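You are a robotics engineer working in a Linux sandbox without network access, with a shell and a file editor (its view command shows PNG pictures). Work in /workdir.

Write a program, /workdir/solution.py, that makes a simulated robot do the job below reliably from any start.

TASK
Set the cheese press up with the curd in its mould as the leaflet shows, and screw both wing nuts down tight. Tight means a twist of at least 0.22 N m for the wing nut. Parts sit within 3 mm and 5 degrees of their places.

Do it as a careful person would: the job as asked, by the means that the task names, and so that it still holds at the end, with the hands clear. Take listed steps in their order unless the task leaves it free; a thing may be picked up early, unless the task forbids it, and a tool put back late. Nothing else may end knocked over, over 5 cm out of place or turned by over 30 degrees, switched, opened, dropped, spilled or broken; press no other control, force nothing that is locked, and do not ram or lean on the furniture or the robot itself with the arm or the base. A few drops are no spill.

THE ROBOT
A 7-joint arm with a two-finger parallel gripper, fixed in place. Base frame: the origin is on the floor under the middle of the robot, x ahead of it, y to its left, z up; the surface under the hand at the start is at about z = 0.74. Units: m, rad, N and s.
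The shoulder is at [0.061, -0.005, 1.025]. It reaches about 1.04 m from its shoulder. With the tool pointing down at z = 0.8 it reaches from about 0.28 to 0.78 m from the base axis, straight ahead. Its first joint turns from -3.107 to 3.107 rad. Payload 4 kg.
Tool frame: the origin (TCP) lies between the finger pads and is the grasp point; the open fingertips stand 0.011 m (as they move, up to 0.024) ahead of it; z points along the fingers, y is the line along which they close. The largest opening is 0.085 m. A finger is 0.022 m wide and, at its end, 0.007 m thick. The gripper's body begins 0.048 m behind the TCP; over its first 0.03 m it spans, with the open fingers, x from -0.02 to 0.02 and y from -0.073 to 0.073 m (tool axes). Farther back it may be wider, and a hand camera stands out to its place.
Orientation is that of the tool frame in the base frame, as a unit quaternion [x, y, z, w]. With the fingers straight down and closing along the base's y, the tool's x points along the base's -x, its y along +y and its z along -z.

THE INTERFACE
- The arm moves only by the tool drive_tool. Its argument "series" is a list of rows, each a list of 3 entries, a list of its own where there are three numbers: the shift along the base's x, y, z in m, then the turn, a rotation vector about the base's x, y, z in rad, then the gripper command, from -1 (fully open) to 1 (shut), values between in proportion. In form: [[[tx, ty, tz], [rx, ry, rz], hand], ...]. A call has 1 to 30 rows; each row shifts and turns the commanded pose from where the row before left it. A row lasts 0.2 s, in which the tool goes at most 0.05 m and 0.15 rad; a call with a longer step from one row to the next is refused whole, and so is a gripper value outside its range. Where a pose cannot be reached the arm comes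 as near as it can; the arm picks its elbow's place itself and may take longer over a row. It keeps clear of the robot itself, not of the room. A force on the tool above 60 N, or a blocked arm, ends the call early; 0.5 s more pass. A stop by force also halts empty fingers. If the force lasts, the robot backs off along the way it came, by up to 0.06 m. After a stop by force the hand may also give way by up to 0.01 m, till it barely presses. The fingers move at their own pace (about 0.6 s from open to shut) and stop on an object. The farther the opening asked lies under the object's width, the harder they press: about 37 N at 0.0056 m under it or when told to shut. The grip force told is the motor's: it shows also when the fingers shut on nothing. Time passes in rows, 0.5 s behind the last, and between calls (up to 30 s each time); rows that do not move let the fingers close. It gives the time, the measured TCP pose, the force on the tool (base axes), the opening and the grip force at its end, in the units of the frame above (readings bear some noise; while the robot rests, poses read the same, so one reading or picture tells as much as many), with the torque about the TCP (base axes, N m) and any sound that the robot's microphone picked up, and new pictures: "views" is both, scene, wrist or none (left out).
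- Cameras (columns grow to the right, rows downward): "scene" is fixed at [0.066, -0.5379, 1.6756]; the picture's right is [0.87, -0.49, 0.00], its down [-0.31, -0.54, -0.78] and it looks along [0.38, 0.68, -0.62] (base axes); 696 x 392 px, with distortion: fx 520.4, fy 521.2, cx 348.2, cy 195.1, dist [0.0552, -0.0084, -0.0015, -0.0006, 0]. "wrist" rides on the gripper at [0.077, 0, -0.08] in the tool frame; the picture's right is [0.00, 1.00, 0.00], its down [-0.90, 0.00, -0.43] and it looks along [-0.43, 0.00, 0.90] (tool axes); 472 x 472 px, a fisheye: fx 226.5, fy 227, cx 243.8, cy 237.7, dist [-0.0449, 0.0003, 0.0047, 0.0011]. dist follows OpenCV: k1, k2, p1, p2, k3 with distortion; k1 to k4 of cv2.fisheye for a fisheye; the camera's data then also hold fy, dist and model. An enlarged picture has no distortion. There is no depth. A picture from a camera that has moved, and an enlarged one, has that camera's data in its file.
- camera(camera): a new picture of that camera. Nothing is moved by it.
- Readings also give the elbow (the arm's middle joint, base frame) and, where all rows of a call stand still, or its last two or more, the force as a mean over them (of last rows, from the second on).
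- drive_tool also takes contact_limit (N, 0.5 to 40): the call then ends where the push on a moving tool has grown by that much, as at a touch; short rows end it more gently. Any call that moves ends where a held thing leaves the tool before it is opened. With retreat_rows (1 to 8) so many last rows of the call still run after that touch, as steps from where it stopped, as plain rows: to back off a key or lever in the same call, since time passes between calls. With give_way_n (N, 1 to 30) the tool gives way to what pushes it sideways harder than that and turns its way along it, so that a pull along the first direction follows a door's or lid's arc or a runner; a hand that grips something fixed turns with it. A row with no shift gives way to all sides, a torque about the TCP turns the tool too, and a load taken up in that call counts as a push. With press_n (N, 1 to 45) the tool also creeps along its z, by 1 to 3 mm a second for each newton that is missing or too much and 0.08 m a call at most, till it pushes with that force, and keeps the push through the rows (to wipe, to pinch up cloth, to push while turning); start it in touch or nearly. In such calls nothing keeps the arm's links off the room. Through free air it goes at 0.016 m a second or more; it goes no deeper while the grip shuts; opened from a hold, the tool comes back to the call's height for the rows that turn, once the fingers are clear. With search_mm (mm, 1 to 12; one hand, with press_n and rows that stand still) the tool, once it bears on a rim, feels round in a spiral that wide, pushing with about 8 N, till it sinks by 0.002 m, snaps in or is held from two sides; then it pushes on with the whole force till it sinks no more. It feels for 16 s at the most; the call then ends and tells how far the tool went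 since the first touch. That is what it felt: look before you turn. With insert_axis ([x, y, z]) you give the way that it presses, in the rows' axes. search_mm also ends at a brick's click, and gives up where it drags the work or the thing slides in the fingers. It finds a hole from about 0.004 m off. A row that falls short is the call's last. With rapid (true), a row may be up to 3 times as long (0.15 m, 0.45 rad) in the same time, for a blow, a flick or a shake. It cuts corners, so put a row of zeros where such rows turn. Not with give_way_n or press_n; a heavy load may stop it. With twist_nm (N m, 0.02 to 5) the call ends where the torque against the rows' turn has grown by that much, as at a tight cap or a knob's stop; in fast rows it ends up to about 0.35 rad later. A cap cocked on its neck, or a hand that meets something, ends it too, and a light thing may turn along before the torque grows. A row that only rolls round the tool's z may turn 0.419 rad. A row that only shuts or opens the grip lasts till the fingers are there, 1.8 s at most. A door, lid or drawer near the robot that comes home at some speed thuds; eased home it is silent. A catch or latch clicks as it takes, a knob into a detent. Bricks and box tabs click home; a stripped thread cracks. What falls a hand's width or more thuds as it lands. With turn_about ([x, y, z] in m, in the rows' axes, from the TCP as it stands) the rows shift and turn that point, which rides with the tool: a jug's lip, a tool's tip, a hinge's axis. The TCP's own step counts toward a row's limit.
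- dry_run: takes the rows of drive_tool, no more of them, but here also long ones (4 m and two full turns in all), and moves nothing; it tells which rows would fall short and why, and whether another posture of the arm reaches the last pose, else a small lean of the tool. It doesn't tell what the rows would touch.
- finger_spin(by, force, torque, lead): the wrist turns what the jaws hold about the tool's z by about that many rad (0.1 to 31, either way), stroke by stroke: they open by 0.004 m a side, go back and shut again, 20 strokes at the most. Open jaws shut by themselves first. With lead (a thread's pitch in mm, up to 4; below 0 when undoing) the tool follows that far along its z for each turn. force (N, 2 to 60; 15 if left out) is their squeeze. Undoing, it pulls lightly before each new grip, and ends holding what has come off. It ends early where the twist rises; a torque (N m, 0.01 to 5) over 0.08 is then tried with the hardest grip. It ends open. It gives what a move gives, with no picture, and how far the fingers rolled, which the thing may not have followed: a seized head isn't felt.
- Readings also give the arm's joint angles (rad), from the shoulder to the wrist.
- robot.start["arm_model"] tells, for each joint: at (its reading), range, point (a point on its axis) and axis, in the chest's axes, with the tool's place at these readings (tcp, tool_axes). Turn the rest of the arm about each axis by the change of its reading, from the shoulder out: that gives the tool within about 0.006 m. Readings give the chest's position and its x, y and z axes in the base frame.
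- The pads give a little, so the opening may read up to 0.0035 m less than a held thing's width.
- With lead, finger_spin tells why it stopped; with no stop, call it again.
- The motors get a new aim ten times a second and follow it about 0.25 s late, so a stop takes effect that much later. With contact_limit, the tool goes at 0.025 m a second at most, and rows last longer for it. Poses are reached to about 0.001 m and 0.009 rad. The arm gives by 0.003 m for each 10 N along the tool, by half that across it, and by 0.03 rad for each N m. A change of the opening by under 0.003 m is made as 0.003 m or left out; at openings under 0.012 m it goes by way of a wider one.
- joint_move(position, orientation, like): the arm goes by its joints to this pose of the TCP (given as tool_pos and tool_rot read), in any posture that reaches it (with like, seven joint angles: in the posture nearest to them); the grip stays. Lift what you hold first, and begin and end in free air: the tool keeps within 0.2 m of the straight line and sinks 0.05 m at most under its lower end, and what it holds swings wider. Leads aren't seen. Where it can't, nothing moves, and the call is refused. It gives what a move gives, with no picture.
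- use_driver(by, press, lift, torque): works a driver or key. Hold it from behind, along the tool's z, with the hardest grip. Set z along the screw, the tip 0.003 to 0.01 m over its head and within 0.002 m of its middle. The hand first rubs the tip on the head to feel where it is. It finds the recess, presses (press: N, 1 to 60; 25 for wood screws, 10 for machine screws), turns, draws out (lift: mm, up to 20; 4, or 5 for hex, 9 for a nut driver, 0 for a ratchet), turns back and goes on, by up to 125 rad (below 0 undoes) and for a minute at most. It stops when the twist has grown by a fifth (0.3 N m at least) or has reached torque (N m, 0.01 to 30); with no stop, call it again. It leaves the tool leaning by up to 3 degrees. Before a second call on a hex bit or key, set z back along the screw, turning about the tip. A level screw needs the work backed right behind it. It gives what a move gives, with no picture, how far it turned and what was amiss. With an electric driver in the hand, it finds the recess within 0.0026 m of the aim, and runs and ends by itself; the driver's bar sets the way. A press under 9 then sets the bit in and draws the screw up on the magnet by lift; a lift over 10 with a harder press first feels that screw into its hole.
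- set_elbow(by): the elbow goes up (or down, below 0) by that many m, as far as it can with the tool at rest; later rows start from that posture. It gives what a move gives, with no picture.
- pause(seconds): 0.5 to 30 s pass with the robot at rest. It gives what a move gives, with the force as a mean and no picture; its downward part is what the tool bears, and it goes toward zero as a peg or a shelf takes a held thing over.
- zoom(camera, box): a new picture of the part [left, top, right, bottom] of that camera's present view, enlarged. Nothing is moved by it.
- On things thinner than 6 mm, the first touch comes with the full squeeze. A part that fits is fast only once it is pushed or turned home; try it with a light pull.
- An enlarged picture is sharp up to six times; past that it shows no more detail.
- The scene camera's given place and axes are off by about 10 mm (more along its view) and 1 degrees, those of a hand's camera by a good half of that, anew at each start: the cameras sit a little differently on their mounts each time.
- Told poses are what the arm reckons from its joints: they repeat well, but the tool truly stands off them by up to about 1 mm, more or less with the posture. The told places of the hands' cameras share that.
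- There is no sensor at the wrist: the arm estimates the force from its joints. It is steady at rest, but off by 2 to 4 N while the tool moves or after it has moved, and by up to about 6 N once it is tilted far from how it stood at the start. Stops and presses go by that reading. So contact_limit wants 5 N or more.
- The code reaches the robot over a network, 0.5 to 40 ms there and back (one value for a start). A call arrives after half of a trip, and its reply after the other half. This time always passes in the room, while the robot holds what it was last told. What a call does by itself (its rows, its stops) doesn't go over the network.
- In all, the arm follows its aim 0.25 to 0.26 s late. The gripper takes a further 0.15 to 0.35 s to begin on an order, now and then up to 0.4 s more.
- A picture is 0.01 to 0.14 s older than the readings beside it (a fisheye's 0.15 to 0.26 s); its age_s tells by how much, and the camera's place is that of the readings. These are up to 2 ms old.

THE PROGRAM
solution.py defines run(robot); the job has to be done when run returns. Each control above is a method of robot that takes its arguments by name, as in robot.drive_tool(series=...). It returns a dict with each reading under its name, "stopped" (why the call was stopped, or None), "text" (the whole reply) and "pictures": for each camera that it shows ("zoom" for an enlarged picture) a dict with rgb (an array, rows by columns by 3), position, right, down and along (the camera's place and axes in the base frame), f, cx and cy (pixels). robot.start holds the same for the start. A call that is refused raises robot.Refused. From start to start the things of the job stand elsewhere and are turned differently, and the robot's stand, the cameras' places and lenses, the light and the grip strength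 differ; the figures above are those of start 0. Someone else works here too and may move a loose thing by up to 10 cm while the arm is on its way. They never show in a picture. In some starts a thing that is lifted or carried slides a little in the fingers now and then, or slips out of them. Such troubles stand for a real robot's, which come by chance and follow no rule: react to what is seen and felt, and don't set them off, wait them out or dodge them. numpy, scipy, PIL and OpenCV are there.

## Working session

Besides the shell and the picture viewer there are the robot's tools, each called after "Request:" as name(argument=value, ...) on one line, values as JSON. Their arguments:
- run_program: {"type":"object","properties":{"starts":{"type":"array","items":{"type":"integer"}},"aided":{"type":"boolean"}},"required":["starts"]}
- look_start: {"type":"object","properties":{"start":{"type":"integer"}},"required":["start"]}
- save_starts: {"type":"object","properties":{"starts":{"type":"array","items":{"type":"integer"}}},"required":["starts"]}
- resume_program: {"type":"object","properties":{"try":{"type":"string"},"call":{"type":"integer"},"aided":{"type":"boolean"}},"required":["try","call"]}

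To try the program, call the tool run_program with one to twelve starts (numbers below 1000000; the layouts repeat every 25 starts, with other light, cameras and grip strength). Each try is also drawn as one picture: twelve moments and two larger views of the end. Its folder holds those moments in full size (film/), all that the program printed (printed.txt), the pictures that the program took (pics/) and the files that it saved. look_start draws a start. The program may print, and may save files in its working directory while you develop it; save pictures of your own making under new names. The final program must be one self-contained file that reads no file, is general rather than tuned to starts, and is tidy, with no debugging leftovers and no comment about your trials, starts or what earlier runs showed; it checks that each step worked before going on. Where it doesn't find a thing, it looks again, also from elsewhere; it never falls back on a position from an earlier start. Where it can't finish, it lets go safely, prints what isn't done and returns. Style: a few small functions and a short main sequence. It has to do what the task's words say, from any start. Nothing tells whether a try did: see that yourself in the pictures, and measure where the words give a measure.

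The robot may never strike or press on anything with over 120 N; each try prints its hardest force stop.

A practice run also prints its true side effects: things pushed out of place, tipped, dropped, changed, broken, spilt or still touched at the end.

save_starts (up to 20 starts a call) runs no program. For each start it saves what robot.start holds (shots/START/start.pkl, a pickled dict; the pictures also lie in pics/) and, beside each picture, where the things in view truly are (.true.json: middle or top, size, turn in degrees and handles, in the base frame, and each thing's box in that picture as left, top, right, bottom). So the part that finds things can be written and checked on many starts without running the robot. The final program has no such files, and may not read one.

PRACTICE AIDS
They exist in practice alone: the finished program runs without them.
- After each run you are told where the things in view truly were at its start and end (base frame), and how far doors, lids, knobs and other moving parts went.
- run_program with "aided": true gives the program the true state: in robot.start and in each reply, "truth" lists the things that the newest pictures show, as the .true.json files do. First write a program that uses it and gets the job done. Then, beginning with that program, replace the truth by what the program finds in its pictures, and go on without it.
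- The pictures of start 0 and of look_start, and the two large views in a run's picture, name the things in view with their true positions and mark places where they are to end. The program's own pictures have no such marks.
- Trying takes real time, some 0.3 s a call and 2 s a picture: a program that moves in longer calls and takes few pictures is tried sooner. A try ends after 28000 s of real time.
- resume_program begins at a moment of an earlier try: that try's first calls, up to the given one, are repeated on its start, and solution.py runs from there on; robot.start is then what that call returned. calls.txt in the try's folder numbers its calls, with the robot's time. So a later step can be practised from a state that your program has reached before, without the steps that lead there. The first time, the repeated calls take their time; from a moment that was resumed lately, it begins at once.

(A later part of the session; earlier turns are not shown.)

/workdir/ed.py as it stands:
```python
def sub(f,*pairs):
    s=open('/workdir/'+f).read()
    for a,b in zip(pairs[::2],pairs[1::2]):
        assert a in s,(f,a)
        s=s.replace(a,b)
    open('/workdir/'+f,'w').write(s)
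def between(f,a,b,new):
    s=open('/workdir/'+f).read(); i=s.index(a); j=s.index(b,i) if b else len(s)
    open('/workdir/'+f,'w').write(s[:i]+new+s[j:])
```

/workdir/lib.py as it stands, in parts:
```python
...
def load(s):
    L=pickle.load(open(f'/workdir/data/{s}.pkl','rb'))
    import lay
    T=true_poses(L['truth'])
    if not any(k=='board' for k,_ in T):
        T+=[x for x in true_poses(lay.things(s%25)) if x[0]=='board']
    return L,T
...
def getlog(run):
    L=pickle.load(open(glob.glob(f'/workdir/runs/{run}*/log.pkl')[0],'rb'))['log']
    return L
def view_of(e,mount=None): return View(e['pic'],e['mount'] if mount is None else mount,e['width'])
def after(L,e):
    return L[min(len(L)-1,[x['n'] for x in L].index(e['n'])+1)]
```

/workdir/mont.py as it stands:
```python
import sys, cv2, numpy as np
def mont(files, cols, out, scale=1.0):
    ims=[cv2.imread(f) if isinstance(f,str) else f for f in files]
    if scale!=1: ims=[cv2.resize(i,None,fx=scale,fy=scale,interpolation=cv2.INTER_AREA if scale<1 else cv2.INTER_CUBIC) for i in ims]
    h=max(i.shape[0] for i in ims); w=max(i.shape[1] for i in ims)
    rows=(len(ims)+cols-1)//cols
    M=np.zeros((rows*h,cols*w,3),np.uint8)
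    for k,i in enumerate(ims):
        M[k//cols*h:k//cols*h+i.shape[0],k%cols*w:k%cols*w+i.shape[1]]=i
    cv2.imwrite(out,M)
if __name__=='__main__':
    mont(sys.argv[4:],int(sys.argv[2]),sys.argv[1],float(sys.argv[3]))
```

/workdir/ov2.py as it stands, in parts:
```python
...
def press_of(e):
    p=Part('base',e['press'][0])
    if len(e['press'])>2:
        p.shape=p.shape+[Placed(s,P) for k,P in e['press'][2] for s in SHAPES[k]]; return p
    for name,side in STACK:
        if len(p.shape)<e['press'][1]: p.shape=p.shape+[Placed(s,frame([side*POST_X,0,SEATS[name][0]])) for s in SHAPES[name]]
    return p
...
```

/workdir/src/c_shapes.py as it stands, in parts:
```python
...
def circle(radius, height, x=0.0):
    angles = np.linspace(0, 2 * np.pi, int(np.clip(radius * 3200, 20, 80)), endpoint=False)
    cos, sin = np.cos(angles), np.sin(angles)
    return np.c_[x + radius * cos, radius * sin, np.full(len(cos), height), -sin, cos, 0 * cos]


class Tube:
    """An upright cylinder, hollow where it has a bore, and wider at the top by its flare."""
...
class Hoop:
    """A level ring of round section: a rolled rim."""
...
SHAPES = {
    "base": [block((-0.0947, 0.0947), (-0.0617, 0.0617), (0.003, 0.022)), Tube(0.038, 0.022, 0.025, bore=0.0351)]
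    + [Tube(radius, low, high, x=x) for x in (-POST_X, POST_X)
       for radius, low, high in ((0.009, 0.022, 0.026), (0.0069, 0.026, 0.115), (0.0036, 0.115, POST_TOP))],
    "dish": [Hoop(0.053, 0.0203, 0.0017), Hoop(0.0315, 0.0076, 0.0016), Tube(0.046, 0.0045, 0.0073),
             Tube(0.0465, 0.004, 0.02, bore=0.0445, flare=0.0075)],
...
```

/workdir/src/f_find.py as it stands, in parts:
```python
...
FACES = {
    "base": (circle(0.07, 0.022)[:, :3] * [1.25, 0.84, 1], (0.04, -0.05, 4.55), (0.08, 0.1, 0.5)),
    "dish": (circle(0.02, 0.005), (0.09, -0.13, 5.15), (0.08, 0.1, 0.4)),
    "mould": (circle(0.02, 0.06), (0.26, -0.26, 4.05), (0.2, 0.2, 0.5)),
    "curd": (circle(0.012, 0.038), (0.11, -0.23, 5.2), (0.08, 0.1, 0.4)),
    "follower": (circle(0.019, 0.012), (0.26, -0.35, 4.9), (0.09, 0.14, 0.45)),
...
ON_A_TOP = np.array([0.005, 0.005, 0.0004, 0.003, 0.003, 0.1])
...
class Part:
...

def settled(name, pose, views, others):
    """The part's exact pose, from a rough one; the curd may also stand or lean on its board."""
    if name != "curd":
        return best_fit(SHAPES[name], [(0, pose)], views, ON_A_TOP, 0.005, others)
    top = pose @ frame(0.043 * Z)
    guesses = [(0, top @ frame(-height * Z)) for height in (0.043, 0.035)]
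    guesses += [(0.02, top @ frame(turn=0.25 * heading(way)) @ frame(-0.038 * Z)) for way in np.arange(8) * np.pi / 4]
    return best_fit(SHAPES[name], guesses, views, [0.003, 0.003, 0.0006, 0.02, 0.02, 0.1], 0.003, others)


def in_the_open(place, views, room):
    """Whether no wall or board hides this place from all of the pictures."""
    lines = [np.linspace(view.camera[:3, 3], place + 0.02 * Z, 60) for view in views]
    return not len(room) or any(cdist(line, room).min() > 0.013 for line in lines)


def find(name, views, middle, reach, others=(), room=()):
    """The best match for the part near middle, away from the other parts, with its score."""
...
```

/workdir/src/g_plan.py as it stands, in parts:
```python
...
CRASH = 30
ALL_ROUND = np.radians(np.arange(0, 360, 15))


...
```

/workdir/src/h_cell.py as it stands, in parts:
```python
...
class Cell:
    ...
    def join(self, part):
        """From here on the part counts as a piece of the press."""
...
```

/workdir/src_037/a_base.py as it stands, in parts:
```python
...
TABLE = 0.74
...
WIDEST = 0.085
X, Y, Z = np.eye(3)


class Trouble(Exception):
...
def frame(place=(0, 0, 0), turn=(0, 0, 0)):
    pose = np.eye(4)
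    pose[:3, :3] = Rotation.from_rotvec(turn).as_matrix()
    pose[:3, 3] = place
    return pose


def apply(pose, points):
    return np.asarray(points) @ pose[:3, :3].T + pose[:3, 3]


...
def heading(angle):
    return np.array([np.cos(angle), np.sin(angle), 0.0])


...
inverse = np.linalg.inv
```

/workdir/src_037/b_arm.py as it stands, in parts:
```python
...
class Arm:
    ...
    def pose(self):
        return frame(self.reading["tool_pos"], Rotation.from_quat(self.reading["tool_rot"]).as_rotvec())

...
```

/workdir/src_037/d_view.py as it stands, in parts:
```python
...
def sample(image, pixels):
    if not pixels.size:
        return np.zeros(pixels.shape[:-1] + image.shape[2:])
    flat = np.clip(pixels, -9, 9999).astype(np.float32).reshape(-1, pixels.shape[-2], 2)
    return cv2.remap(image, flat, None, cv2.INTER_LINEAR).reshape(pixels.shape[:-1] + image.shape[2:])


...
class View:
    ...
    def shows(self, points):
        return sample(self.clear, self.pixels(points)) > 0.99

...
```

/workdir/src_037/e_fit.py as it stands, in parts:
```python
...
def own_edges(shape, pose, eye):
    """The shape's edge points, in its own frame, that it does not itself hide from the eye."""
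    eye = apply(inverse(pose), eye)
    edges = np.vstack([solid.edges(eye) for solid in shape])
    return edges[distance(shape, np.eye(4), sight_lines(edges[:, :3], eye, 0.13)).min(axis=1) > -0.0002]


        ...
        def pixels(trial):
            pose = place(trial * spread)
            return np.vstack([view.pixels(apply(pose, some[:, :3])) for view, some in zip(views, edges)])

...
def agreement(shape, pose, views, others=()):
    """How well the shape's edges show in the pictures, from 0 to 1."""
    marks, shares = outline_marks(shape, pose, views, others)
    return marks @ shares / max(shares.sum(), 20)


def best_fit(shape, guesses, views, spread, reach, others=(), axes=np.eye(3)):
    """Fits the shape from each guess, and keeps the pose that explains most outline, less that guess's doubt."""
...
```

View /workdir/pics/m.png

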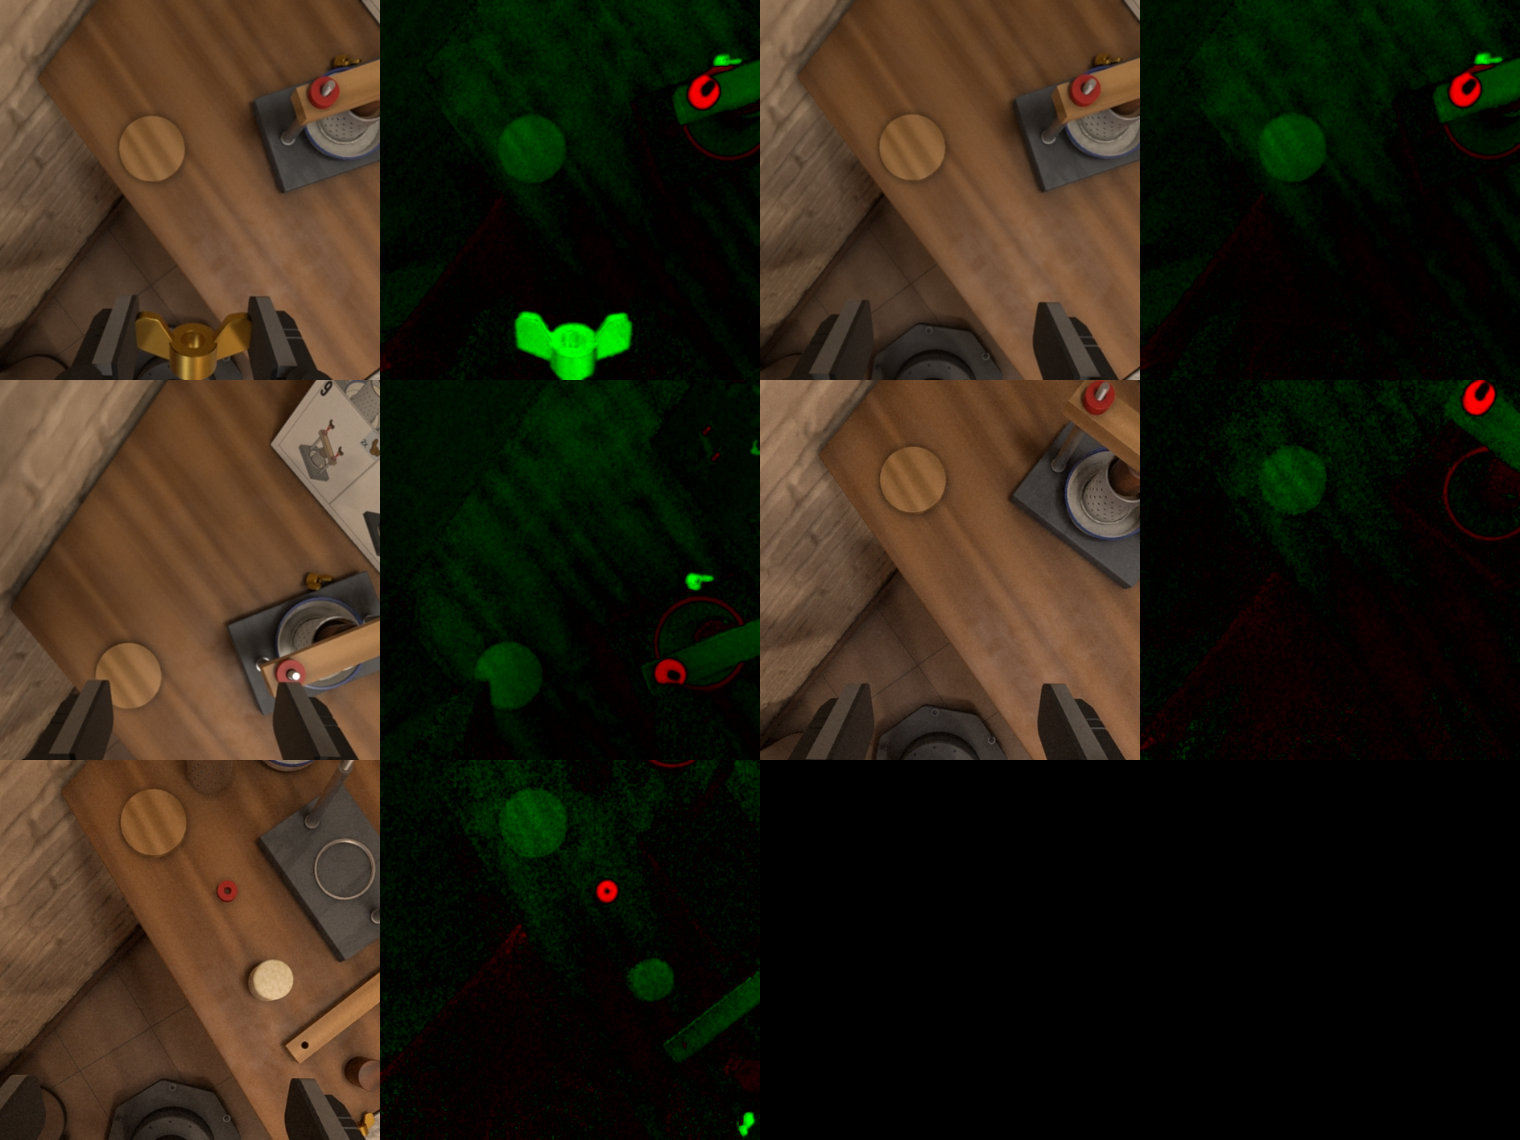

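```bash
cd /workdir && cat > t8.py <<'E'
from lib import *
for f in sorted(glob.glob('runs/03[78]*/log.pkl')):
    L=pickle.load(open(f,'rb'))['log']; e0=[e for e in L if e['n']>39][0]; N=[];W=[];O=[];O2=[];med=[]
    for e in [e for e in L if e['n']<30 and e['stack']==['survey'] and 'model' not in e['pic']][1:5]:
        v=view_of(e,e0['mount']); t=cv2.GaussianBlur(v.tone@np.float32([-1,2,-1]),(0,0),1); m=v.clear>0; med.append(np.median(t[m]))
        t=t-med[-1]; m=m.astype(np.uint8)
        for k,P in e0['loose']:
            if k in('nut','washer'):
                pts=apply(P,FACES[k][0][:,:3]); (N if k=='nut' else W).extend(sample(t,v.pixels(pts))[v.shows(pts)])
                cv2.circle(m,tuple(v.pixels(apply(P,[0,0,.008])[None])[0].astype(int).tolist()),45,0,-1)
        O.append(np.sort(t[m>0])[[30,-30]])
    O=np.array(O); print(f[5:16],'med',np.round(med,2),'nut',np.percentile(N,[5,25,50]),'washer',np.percentile(W,[95,50]),'other',O[:,0],O[:,1])
E
python3 t8.py
python3 - <<'E'
from ed import *
between('src/f_find.py','def settled(','def in_the_open(','''def curd_rests(top, board):
    """Ways in which the curd may rest with its top at about this place, each with a doubt.

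    It stands on the table or on its board, or leans on the board's edge, which tips it away from the board.
    """
    away = (top - board.place) * [1, 1, 0] if board else X
    far, way = np.linalg.norm(away), np.arctan2(away[1], away[0])
    rests = [(0.2 * (far < 0.063), 0.038, 0, way), (0.1 * (far > 0.05), 0.046, 0, way),
             (0.2 * (not 0.048 < far < 0.08), 0.0425, np.interp(far, [0.056, 0.061, 0.074], [0.31, 0.25, 0.165]), way)]
    rests += [(0.08, 0.043, 0.25, turn) for turn in ALL_ROUND[::3]]
    return [(doubt, frame([*top[:2], TABLE + height], tilt * heading(turn + np.pi / 2)) @ frame(-0.038 * Z))
            for doubt, height, tilt, turn in rests]


def settled(name, pose, views, others):
    """The part's exact pose, from a rough one."""
    if name != "curd":
        return best_fit(SHAPES[name], [(0, pose)], views, ON_A_TOP, 0.005, others)
    guesses = curd_rests(pose[:3, 3], next((other for other in others if other.name == "board"), None))
    return best_fit(SHAPES[name], guesses, views, [0.003, 0.003, 0.0006, 0.02, 0.02, 0.1], 0.003, others)


''')
sub('src/g_plan.py','ALL_ROUND = np.radians(np.arange(0, 360, 15))\n','')
sub('src/a_base.py','X, Y, Z = np.eye(3)\n','X, Y, Z = np.eye(3)\nALL_ROUND = np.radians(np.arange(0, 360, 15))\n')
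E
cat > t9.py <<'E'
from lib import *
from ov2 import press_of
for f in sorted(glob.glob('runs/03[78]*/log.pkl')):
    L=pickle.load(open(f,'rb'))['log']; out=[]
    for e in L:
        if e['stack'][-1]=='sight curd':
            t=[t for t in e['truth'] if t['name']=='curd']
            if not t: continue
            t=t[0]; others=[press_of(e)]+[Part(k,P) for k,P in e['loose'] if k!='curd']; old=[P for k,P in after(L,e)['loose'] if k=='curd'][0]
            s,P=find('curd',[view_of(e)],np.array(t['centre']),.015,others)
            if P is None: continue
            f_=lambda P:'%.1f/%.0f'%(np.linalg.norm(apply(P,.019*Z)-t['centre'])*1e3,np.degrees(np.arccos(min(1,P[2,2]))))
            out.append('%.2f %s (was %s)'%(s,f_(P),f_(old)))
    print(f[5:16],t['tilt'],' | '.join(out))
E
python3 t9.py
```

```text
037_start50 med [0.02 0.03 0.03 0.03] nut [0.48 0.49 0.5 ] washer [-0.57 -0.78] other [-0.08 -0.3  -0.82 -0.89] [0.15 0.15 0.12 0.13]
037_start51 med [0.01 0.02 0.02 0.02] nut [0.39 0.49 0.51] washer [-0.58 -0.61] other [-0.25 -0.29 -0.87 -0.91] [0.16 0.19 0.12 0.13]
037_start52 med [0.01 0.02 0.02 0.02] nut [0.44 0.49 0.5 ] washer [-0.63 -0.7 ] other [-0.28 -0.3  -0.81 -0.9 ] [0.15 0.16 0.14 0.16]
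037_start54 med [-0.01  0.   -0.01 -0.01] nut [0.4  0.46 0.5 ] washer [-0.61 -0.67] other [-0.1  -0.29 -0.83 -0.89] [0.14 0.12 0.13 0.13]
037_start55 med [0.   0.02 0.02 0.02] nut [0.46 0.48 0.49] washer [-0.6  -0.76] other [-0.25 -0.29 -0.81 -0.9 ] [0.16 0.14 0.13 0.15]
037_start78 med [0.02 0.02 0.02 0.02] nut [0.26 0.35 0.45] washer [-0.61 -0.73] other [-0.18 -0.29 -0.76 -0.89] [0.14 0.13 0.13 0.14]
038_start29 med [ 0.    0.01 -0.   -0.  ] nut [0.3  0.41 0.53] washer [-0.62 -0.65] other [-0.07 -0.3  -0.84 -0.9 ] [0.15 0.12 0.14 0.15]
038_start31 med [-0.01  0.   -0.   -0.  ] nut [0.43 0.45 0.46] washer [-0.61 -0.72] other [-0.1  -0.29 -0.76 -0.89] [0.16 0.13 0.14 0.15]
038_start32 med [0.   0.01 0.01 0.01] nut [0.19 0.29 0.54] washer [-0.42 -0.64] other [-0.28 -0.3  -0.78 -0.89] [0.15 0.15 0.14 0.14]
038_start33 med [0.01 0.03 0.02 0.02] nut [0.46 0.47 0.48] washer [-0.58 -0.75] other [-0.11 -0.3  -0.86 -0.88] [0.15 0.14 0.13 0.16]
038_start34 med [0.04 0.06 0.05 0.04] nut [0.34 0.35 0.5 ] washer [-0.57 -0.71] other [-0.23 -0.31 -0.87 -0.89] [0.16 0.16 0.13 0.14]
038_start35 med [-0.01  0.   -0.01 -0.01] nut [0.34 0.48 0.55] washer [-0.62 -0.65] other [-0.27 -0.29 -0.74 -0.88] [0.14 0.11 0.13 0.17]
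038_start36 med [0.01 0.02 0.02 0.02] nut [0.47 0.47 0.48] washer [-0.65 -0.7 ] other [-0.09 -0.31 -0.79 -0.88] [0.15 0.13 0.13 0.14]
038_start37 med [0.03 0.04 0.04 0.04] nut [0.04 0.17 0.5 ] washer [-0.6  -0.66] other [-0.25 -0.3  -0.8  -0.89] [0.16 0.12 0.14 0.14]
038_start50 med [0.02 0.03 0.03 0.03] nut [0.48 0.49 0.5 ] washer [-0.56 -0.71] other [-0.07 -0.3  -0.82 -0.89] [0.15 0.15 0.12 0.12]
037_start50 0 0.83 1.2/1 (was 1.2/1) | 0.56 1.3/0 (was 1.3/0)
037_start51 0 0.96 0.6/0 (was 0.6/0) | 0.91 1.4/1 (was 1.4/1)
037_start52 15 0.73 1.9/16 (was 1.5/13) | 0.71 1.6/16 (was 1.4/13)
037_start54 0 0.89 0.9/2 (was 0.9/2) | 0.51 0.5/0 (was 0.5/0)
037_start55 0 0.83 1.0/0 (was 1.0/0) | 0.72 1.4/0 (was 1.4/0)
037_start78 0 0.89 0.9/1 (was 0.9/1) | 0.77 1.0/1 (was 1.0/1)
038_start29 0 0.91 0.9/2 (was 0.9/2) | 0.54 0.9/1 (was 0.9/1)
038_start31 0 0.91 0.6/0 (was 0.6/0) | 0.84 1.0/0 (was 1.0/0)
038_start32 0 0.98 0.5/15 (was 2.4/15) | 0.86 1.7/2 (was 1.7/2) | 0.82 2.2/0 (was 2.2/0)
038_start33 0 0.78 7.3/0 (was 0.7/1) | 0.81 1.1/1 (was 1.1/1)
038_start34 0 0.96 1.1/0 (was 1.1/0) | 0.80 1.0/2 (was 1.0/2)
038_start35 11 0.72 4.5/3 (was 4.5/3) | 0.36 1.5/13 (was 3.9/2) | 0.35 1.4/15 (was 4.1/2)
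038_start36 18 0.97 1.9/18 (was 1.7/17) | 0.81 2.2/18 (was 1.7/17)
038_start37 13 0.67 1.3/14 (was 4.2/4) | 0.53 1.9/15 (was 1.6/13)
038_start50 0 0.86 1.2/2 (was 1.2/2) | 0.55 1.3/0 (was 1.3/0)
```

```bash
cd /workdir && cat > t10.py <<'E'
from lib import *
ims=[]
for r in ('038_start50','037_start54','038_start35','038_start33'):
    L=getlog(r); E=[e for e in L if e['stack'][-1]=='sight curd']
    for e in (E[0],E[-1]):
        v=view_of(e); P=[P for k,P in after(L,e)['loose'] if k=='curd'][0]; c=v.pixels(apply(P,[[0,0,.02]]))[0]; s=v.focal/apply(inverse(v.camera),P[:3,3])[2]*.042
        im=v.raw['rgb'][...,::-1]; A=np.float32([[200/s,0,200-c[0]*200/s],[0,200/s,200-c[1]*200/s]])
        im=cv2.warpAffine(im,A,(400,400),flags=cv2.INTER_CUBIC)
        for u in v.pixels(apply(P,own_edges(SHAPES['curd'],P,v.camera[:3,3])[::3,:3])): cv2.circle(im,tuple(int(x) for x in A@np.r_[u,1]),1,(0,160,0),-1)
        ims.append(im)
mont(ims,4,'pics/m.png')
E
python3 t10.py
```

```text
(no output)
```

View /workdir/pics/m.png

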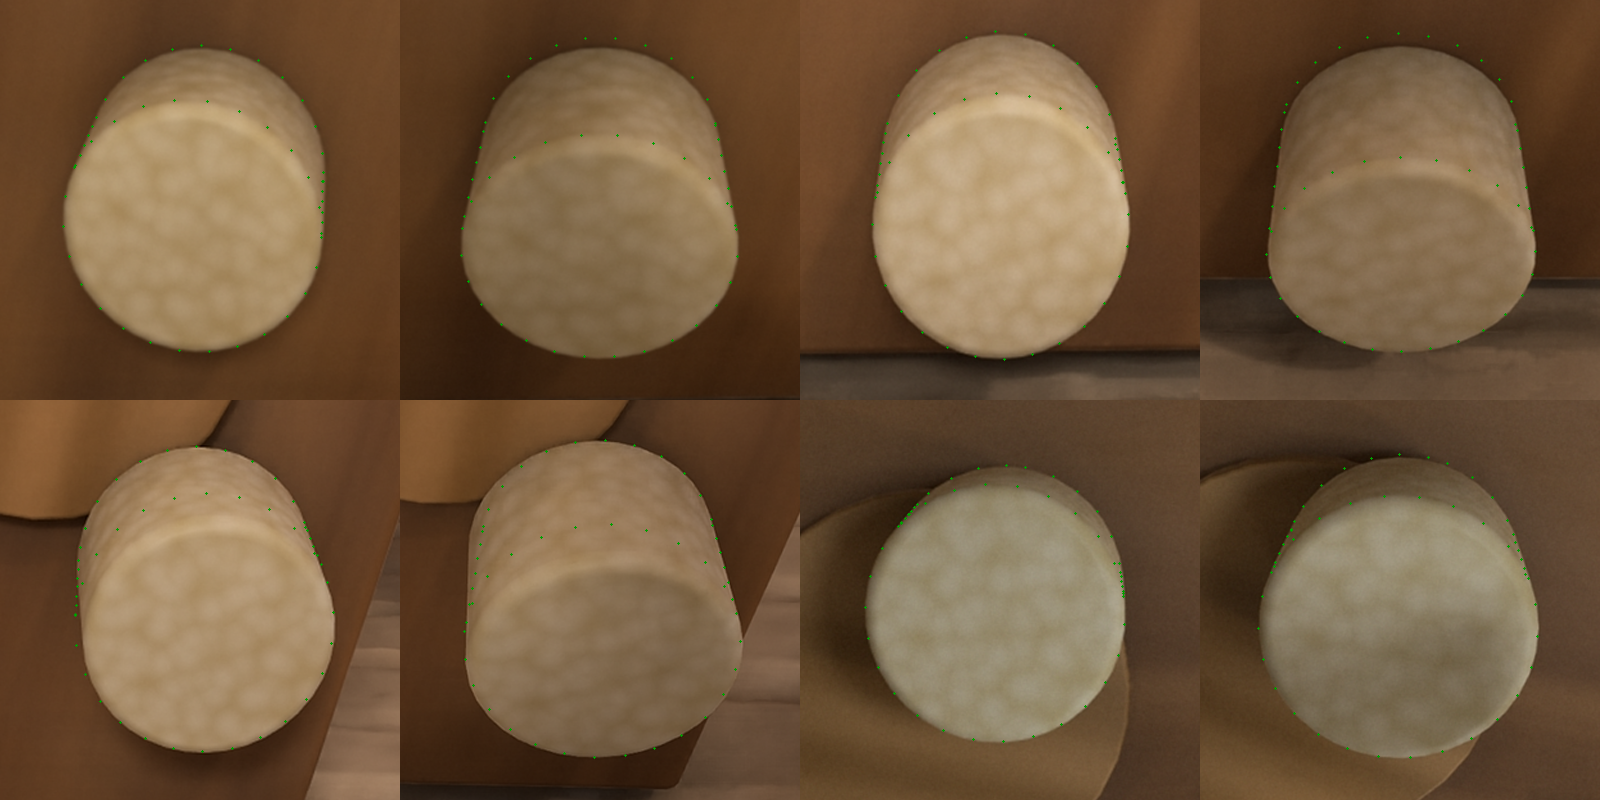

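```bash
cd /workdir && cat > t11.py <<'E'
from lib import *
cases=[]
for f in sorted(glob.glob('runs/03[78]*/log.pkl')):
    L=pickle.load(open(f,'rb'))['log']
    for e in L:
        if e['stack'][-1]=='sight curd':
            t=[t for t in e['truth'] if t['name']=='curd']
            if t: cases.append((f[5:16],view_of(e),t[0],[Part(k,P) for k,P in e['loose'] if k!='curd']))
pickle.dump(cases,open('data/curds.pkl','wb')) if 0 else None
def model(R,s,kind):
    H=.038
    if kind==0: return [Hoop(R-s,s,s),Hoop(R-s,H-s,s),Tube(R,s,H-s),Tube(R-s,0,H)]
    if kind==1: return [Tube(R,s,H-s),Tube(R-s,0,H)]
    if kind==2: return [Tube(R,s,H-s)]
if __name__=='__main__':
  up=[c for c in cases if c[2]['tilt']==0 and c[0]!='038_start32'][:20]
  for kind,R,s in [(2,.0244,0)]+[(k,R,s) for k in (0,1) for R in (.0244,.0249) for s in (.002,.003,.004)]+[(2,.0244,.001),(2,.0246,.0015)]:
    sh=model(R,s,kind); sc=[];er=[]
    for _,v,t,o in up:
        P=best_fit(sh,[(0,frame(np.array(t['centre'])-.019*Z))],[v],[.003,.003,.0006,.02,.02,.1],.003,o)
        sc.append(agreement(sh,P,[v],o)); er.append(np.r_[(apply(P,.019*Z)-t['centre'])*1e3,np.degrees(np.arccos(P[2,2]))])
    er=np.array(er); print(kind,R,s,'score %.2f min %.2f'%(np.mean(sc),min(sc)),'rms',np.sqrt((er**2).mean(0)),'z %.2f'%er[:,2].mean())
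E
python3 t11.py
```

```text
2 0.0244 0 score 0.88 min 0.70 rms [0.56 0.54 0.67 0.95] z -0.63
0 0.0244 0.002 score 0.76 min 0.68 rms [0.59 0.48 0.34 0.54] z 0.26
0 0.0244 0.003 score 0.62 min 0.56 rms [0.58 0.5  0.95 0.83] z 0.91
0 0.0244 0.004 score 0.57 min 0.49 rms [0.58 0.62 1.47 1.39] z 1.44
0 0.0249 0.002 score 0.75 min 0.64 rms [0.84 0.93 1.44 0.41] z -1.29
0 0.0249 0.003 score 0.66 min 0.62 rms [0.79 0.81 1.61 0.64] z -1.52
0 0.0249 0.004 score 0.57 min 0.50 rms [0.74 0.61 1.24 1.19] z -1.00
1 0.0244 0.002 score 0.75 min 0.66 rms [0.56 0.46 0.62 0.32] z 0.51
1 0.0244 0.003 score 0.62 min 0.56 rms [0.56 0.55 1.39 0.67] z 1.26
1 0.0244 0.004 score 0.56 min 0.42 rms [0.59 0.46 1.45 1.24] z 1.35
1 0.0249 0.002 score 0.72 min 0.64 rms [0.8  0.82 0.63 0.38] z -0.40
1 0.0249 0.003 score 0.66 min 0.58 rms [0.76 0.7  0.99 0.45] z -0.76
1 0.0249 0.004 score 0.58 min 0.52 rms [0.76 0.86 0.79 0.94] z -0.32
2 0.0244 0.001 score 0.92 min 0.81 rms [0.58 0.49 0.27 0.76] z -0.24
2 0.0246 0.0015 score 0.92 min 0.82 rms [0.61 0.61 0.75 0.59] z -0.73
```

```bash
cd /workdir; ls; wc -l src/*.py; cat src/a_base.py src/b_arm.py src/c_shapes.py
```

```text
L.sh
__pycache__
cal0.npy
core0.py
data
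dev.py
dims.py
dims2.py
dims3.py
ed.py
exp.py
fing.py
lay.py
lib.py
lst.py
mk.sh
mont.py
ov.py
ov2.py
pics
room.py
runs
rz.py
shots
show.py
slips.py
sol_next.py
solution.py
src
src_037
start0
state.py
t1.py
t10.py
t11.py
t12.py
t13.py
t14.py
t15.py
t16.py
t17.py
t18.py
t2.py
t3.py
t4.py
t5.py
t6.py
t7.py
t8.py
t9.py
vis0.py
x.pkl
x_probe.py
x_state.py
   97 src/a_base.py
   94 src/b_arm.py
  128 src/c_shapes.py
   80 src/d_view.py
  102 src/e_fit.py
  228 src/f_find.py
  109 src/g_plan.py
  508 src/h_cell.py
 1346 total
"""Sets the cheese press up as its leaflet shows and screws both wing nuts down tight.

Poses are 4 x 4 matrices in the base frame. A part's own frame has its origin under its middle
and its z along its axis. Units: m, rad, N.
"""
import cv2
import numpy as np
from scipy import ndimage
from scipy.spatial import ConvexHull
from scipy.spatial.distance import cdist
from scipy.spatial.transform import Rotation

TABLE = 0.74
SHOULDER = np.array([0.06, 0.0, 1.025])
UPPER_ARM, FOREARM, HAND_LENGTH = 0.421, 0.314, 0.31
WIDEST = 0.085
X, Y, Z = np.eye(3)
ALL_ROUND = np.radians(np.arange(0, 360, 15))


class Trouble(Exception):
    """A step could not be done."""


class Missed(Trouble):
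    """A part is not where it should be; the step can be tried again."""


# ---------------------------------------------------------------- geometry

def frame(place=(0, 0, 0), turn=(0, 0, 0)):
    pose = np.eye(4)
    pose[:3, :3] = Rotation.from_rotvec(turn).as_matrix()
    pose[:3, 3] = place
    return pose


def apply(pose, points):
    return np.asarray(points) @ pose[:3, :3].T + pose[:3, 3]


def shifted(pose, by):
    return frame(by) @ pose


def nudged(pose, changes, axes=np.eye(3)):
    """The pose after a shift and a turn about its own origin, both given in those axes."""
    return frame(pose[:3, 3] + axes @ changes[:3], axes @ changes[3:6]) @ frame(-pose[:3, 3]) @ pose


def turn_of(pose):
    return Rotation.from_matrix(pose[:3, :3]).as_rotvec()


def wrap(angle):
    return (angle + np.pi) % (2 * np.pi) - np.pi


def heading(angle):
    return np.array([np.cos(angle), np.sin(angle), 0.0])


def bearing(point):
    """The direction in which the point lies from the shoulder."""
    return np.arctan2(point[1] - SHOULDER[1], point[0] - SHOULDER[0])


def swing(start, end):
    """The shortest turn that takes one direction to another."""
    axis = np.cross(start, end)
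    size = np.linalg.norm(axis)
    return axis / max(size, 1e-9) * np.arctan2(size, np.dot(start, end))


def hand_pose(place, yaw, lean=(0, 0, 0)):
    """Fingers down with the camera toward yaw, then leant by a rotation vector."""
    return frame(place, lean) @ frame(turn=yaw * Z) @ frame(turn=np.pi * X)


def lean_toward(direction, angle):
    return np.cross(-Z, heading(direction)) * angle


def lean_and_yaw(pose):
    lean = swing(-Z, pose[:3, 2])
    side = frame(turn=-lean)[:3, :3] @ pose[:3, 0]
    return lean, np.arctan2(side[1], side[0])


def fingertip(opening):
    """How far the fingertips stand ahead of the TCP; the fingers swing on links."""
    return np.sqrt(0.0572 ** 2 - (opening / 2 - 0.006) ** 2) - 0.0329


inverse = np.linalg.inv




# ---------------------------------------------------------------- the arm

def route(start, goal, step=0.04, long_way=False):
    """Poses along a straight line to the goal, turning the short or the long way round."""
    (lean0, yaw0), (lean1, yaw1) = lean_and_yaw(start), lean_and_yaw(goal)
    shift, turn = (goal - start)[:3, 3], wrap(yaw1 - yaw0)
    turn -= long_way * np.copysign(2 * np.pi, turn)
    rows = max(np.linalg.norm(shift) / step, (abs(turn) + np.linalg.norm(lean1 - lean0)) / 0.125)
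    return [hand_pose(start[:3, 3] + t * shift, yaw0 + t * turn, lean0 + t * (lean1 - lean0))
            for t in np.linspace(0, 1, int(rows) + 2)[1:]]


def wrist_of(pose):
    return pose[:3, 3] - HAND_LENGTH * pose[:3, 2] - SHOULDER


def pulled_in(pose):
    """The pose, brought as much nearer to the robot as the arm's length asks for."""
    wrist = wrist_of(pose)
    excess = np.hypot(*wrist[:2]) - np.sqrt(0.722 ** 2 - wrist[2] ** 2)
    return shifted(pose, -max(0.0, excess) * heading(np.arctan2(wrist[1], wrist[0])))


def strain(pose):
    """How near the arm, with its elbow up, comes to its limits at this pose; 0 is at ease."""
    wrist = wrist_of(pose)
    stretch, out = np.linalg.norm(wrist), heading(np.arctan2(wrist[1], wrist[0]))
    drop = np.arccos(np.clip((FOREARM ** 2 + stretch ** 2 - UPPER_ARM ** 2) / (2 * FOREARM * stretch), -1, 1))
    slope = np.arcsin(wrist[2] / stretch) - drop
    forearm = np.cos(slope) * out + np.sin(slope) * Z
    hinge = swing(forearm, pose[:3, 2])
    bend = np.linalg.norm(hinge)
    twist = np.arccos(np.clip(hinge @ np.cross(Z, out) / (bend + 1e-9), -1, 1))
    roll = np.arctan2(pose[:3, 0] @ hinge, pose[:3, 0] @ np.cross(pose[:3, 2], hinge))
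    excess = [(stretch - 0.7) / 0.015, (stretch - 0.726) / 0.001, (0.33 - stretch) / 0.02,
              (0.5 - bend) / 0.2, (bend - 1.75) / 0.1, (twist - 2.0) / 0.3, (abs(roll) - 2.2) / 0.25]
    return (np.maximum(excess, 0) ** 2).sum()


class Arm:
    """Drives the tool and keeps track of the pose and the opening that were asked for."""

    def __init__(self, robot):
        self.robot = robot
        self.reading = robot.start
        self.aim = self.pose
        self.opening = WIDEST

    @property
    def pose(self):
        return frame(self.reading["tool_pos"], Rotation.from_quat(self.reading["tool_rot"]).as_rotvec())

    def follow(self, poses, **limits):
        """Runs through the poses; returns why it ended early, or None."""
        hand = float(np.clip(1 - 2 * self.opening / WIDEST, -1, 1))
        for first in range(0, len(poses), 30):
            rows = []
            for pose in poses[first:first + 30]:
                rows.append([list((pose - self.aim)[:3, 3]), list(turn_of(pose @ inverse(self.aim))), hand])
                self.aim = pose
            self.reading = self.robot.drive_tool(series=rows, **limits)
            why = self.reading["stopped"] or ("out of reach" if "out of reach" in self.reading["text"] else None)
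            if why:
                self.aim = self.pose
                return why
            lag = np.r_[(self.pose - self.aim)[:3, 3], turn_of(self.pose @ inverse(self.aim))]
            self.aim = nudged(self.aim, 0.3 * lag)
        return None

    def move(self, goal, step=0.04, **limits):
        return self.follow(route(self.aim, goal, step), **limits)

    def jump(self, goal):
        """Goes by the joints to a pose in free air, with the elbow up; returns whether it could."""
        direction = bearing(goal[:3, 3])
        like = [direction, 0.4, 0, 1.5, 0, 1.1, wrap(lean_and_yaw(goal)[1] - direction)]
        try:
            self.reading = self.robot.joint_move(position=list(goal[:3, 3]), like=like,
                                                 orientation=list(Rotation.from_matrix(goal[:3, :3]).as_quat()))
        except self.robot.Refused:
            return False
        self.aim = self.pose
        return True

    def grip(self, opening):
        self.opening = opening
        self.follow([self.aim])
        return self.reading["width"]

    def rest(self, seconds=0.5):
        self.reading = self.robot.pause(seconds=seconds)
        return self.reading


# ---------------------------------------------------------------- shapes

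def segment(start, end):
    """Points along a straight edge, each with the edge's direction."""
    way = np.subtract(end, start)
    count = int(np.clip(np.linalg.norm(way) / 0.002, 3, 30))
    return np.c_[start + np.outer((np.arange(count) + 0.5) / count, way), np.tile(way / np.linalg.norm(way), (count, 1))]


def circle(radius, height, x=0.0):
    angles = np.linspace(0, 2 * np.pi, int(np.clip(radius * 3200, 20, 80)), endpoint=False)
    cos, sin = np.cos(angles), np.sin(angles)
    return np.c_[x + radius * cos, radius * sin, np.full(len(cos), height), -sin, cos, 0 * cos]


class Tube:
    """An upright cylinder, hollow where it has a bore, and wider at the top by its flare."""

    def __init__(self, radius, low, high, bore=0.0, x=0.0, flare=0.0):
        self.radius, self.low, self.high, self.bore, self.x, self.flare = radius, low, high, bore, x, flare

    def distance(self, points):
        up = points[..., 2]
        out = np.hypot(points[..., 0] - self.x, points[..., 1]) - self.flare * (up - self.low) / (self.high - self.low)
        wall = np.maximum(out - self.radius, self.bore - out) if self.bore else out - self.radius
        return np.maximum(wall, np.maximum(self.low - up, up - self.high))

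    def edges(self, eye):
        """Its rims, and its two flanks as seen from the eye."""
        rims = [circle(radius + more, height, self.x) for radius in (self.radius, self.bore) if radius
                for height, more in ((self.low, 0), (self.high, self.flare))]
        toward = np.arctan2(eye[1], eye[0] - self.x)
        aside = np.arccos(self.radius / max(self.radius, np.hypot(eye[1], eye[0] - self.x)))
        feet = [self.x * X + self.radius * heading(toward + side * aside) for side in (-1, 1) if not self.flare]
        return np.vstack(rims + [segment(foot + self.low * Z, foot + self.high * Z) for foot in feet])


class Hoop:
    """A level ring of round section: a rolled rim."""

    def __init__(self, radius, height, section):
        self.radius, self.height, self.section = radius, height, section

    def distance(self, points):
        return np.hypot(np.hypot(points[..., 0], points[..., 1]) - self.radius, points[..., 2] - self.height) - self.section

    def edges(self, eye):
        core = circle(self.radius, self.height)
        aside = np.cross(core[:, 3:], eye - core[:, :3])
        aside = np.c_[self.section * aside / np.linalg.norm(aside, axis=1, keepdims=True), 0 * aside]
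        return np.vstack([core - aside, core + aside])


class Prism:
    """A convex outline, drawn out between two levels of a frame of its own."""

    def __init__(self, outline, low, high, pose=np.eye(4)):
        self.rings = [apply(pose, np.c_[outline, np.full(len(outline), level)]) for level in (low, high)]
        self.faces = np.unique(ConvexHull(np.vstack(self.rings)).equations.round(6), axis=0)

    def distance(self, points):
        return (points @ self.faces[:, :3].T + self.faces[:, 3]).max(axis=-1)

    def edges(self, eye):
        sides = [segment(ring[k - 1], ring[k]) for ring in self.rings for k in range(len(ring))]
        return np.vstack(sides + [segment(*ends) for ends in zip(*self.rings)])


class Placed:
    """A solid that stands at a pose within a larger shape."""

    def __init__(self, solid, pose):
        self.solid, self.pose, self.back = solid, pose, inverse(pose)

    def distance(self, points):
        return self.solid.distance(apply(self.back, points))

    def edges(self, eye):
        edges = self.solid.edges(apply(self.back, eye))
        return np.c_[apply(self.pose, edges[:, :3]), edges[:, 3:] @ self.pose[:3, :3].T]


def block(xs, ys, zs):
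    return Prism([(xs[0], ys[0]), (xs[1], ys[0]), (xs[1], ys[1]), (xs[0], ys[1])], *zs)


def distance(shape, pose, points):
    """How far the points lie outside a shape that stands at that pose."""
    local = apply(inverse(pose), points)
    return np.min([solid.distance(local) for solid in shape], axis=0)


def hand_shape(opening, shorter=0.0):
    half, tip = opening / 2, fingertip(opening)
    fingers = [solid for side in (-1, 1) for solid in (
        block((-0.011, 0.011), (side * half, side * (half + 0.007)), (tip - 0.038, tip - shorter)),
        block((-0.007, 0.007), (side * half, side * (half + 0.015)), (tip - 0.038, tip - 0.009)),
        Prism([(side * (half + 0.003), tip - 0.038), (side * (half + 0.024), tip - 0.038), (side * 0.073, -0.06),
               (side * 0.06, -0.085), (side * 0.005, -0.085)], -0.017, 0.017, frame(turn=np.ones(3) * 2 * np.pi / 3 ** 1.5)))]
    return fingers + [block((-0.038, 0.038), (-0.04, 0.04), (-0.085, -0.06))]


WRIST = [block((-0.043, 0.043), (-0.046, 0.046), (-0.25, -0.08)),
         block((-0.06, 0.06), (-0.06, 0.06), (-0.37, -0.25)),
         block((0.04, 0.106), (-0.019, 0.019), (-0.12, -0.071)),
         block((-0.066, -0.035), (-0.023, 0.023), (-0.13, -0.085)),
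         block((0.03, 0.081), (-0.049, 0.049), (-0.186, -0.14))]

POST_X, POST_TOP = 0.072, 0.152
WING = np.array([(0.0087, 0.0035), (0.0207, 0.0095), (0.0207, 0.022), (0.0125, 0.023), (0.008, 0.012)])
SHAPES = {
    "base": [block((-0.0947, 0.0947), (-0.0617, 0.0617), (0.003, 0.022)), Tube(0.038, 0.022, 0.025, bore=0.0351)]
    + [Tube(radius, low, high, x=x) for x in (-POST_X, POST_X)
       for radius, low, high in ((0.009, 0.022, 0.026), (0.0069, 0.026, 0.115), (0.0036, 0.115, POST_TOP))],
    "dish": [Hoop(0.053, 0.0203, 0.0017), Hoop(0.0315, 0.0076, 0.0016), Tube(0.046, 0.0045, 0.0073),
             Tube(0.0465, 0.004, 0.02, bore=0.0445, flare=0.0075)],
    "mould": [Hoop(0.0278, 0.061, 0.001), Tube(0.0285, 0, 0.061, bore=0.0269)],
    "curd": [Tube(0.0244, 0, 0.038)],
    "follower": [Tube(0.0251, 0, 0.012), Tube(0.009, 0.012, 0.035), Tube(0.0076, 0.035, 0.0363)],
    "pusher": [Tube(0.0197, 0, 0.036)],
    "bar": [block((-0.092, 0.092), (-0.015, 0.015), (0, 0.018))] + [Tube(0.0047, 0, 0.018, x=x) for x in (-POST_X, POST_X)],
    "washer": [Tube(0.0129, 0, 0.008, bore=0.0047)],
    "nut": [Tube(0.00875, 0, 0.012, bore=0.004)]
    + [Prism(WING * (side, 1), -0.002, 0.002, frame(turn=np.pi / 2 * X)) for side in (-1, 1)],
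    "board": [Tube(0.043, 0, 0.008)],
}
```

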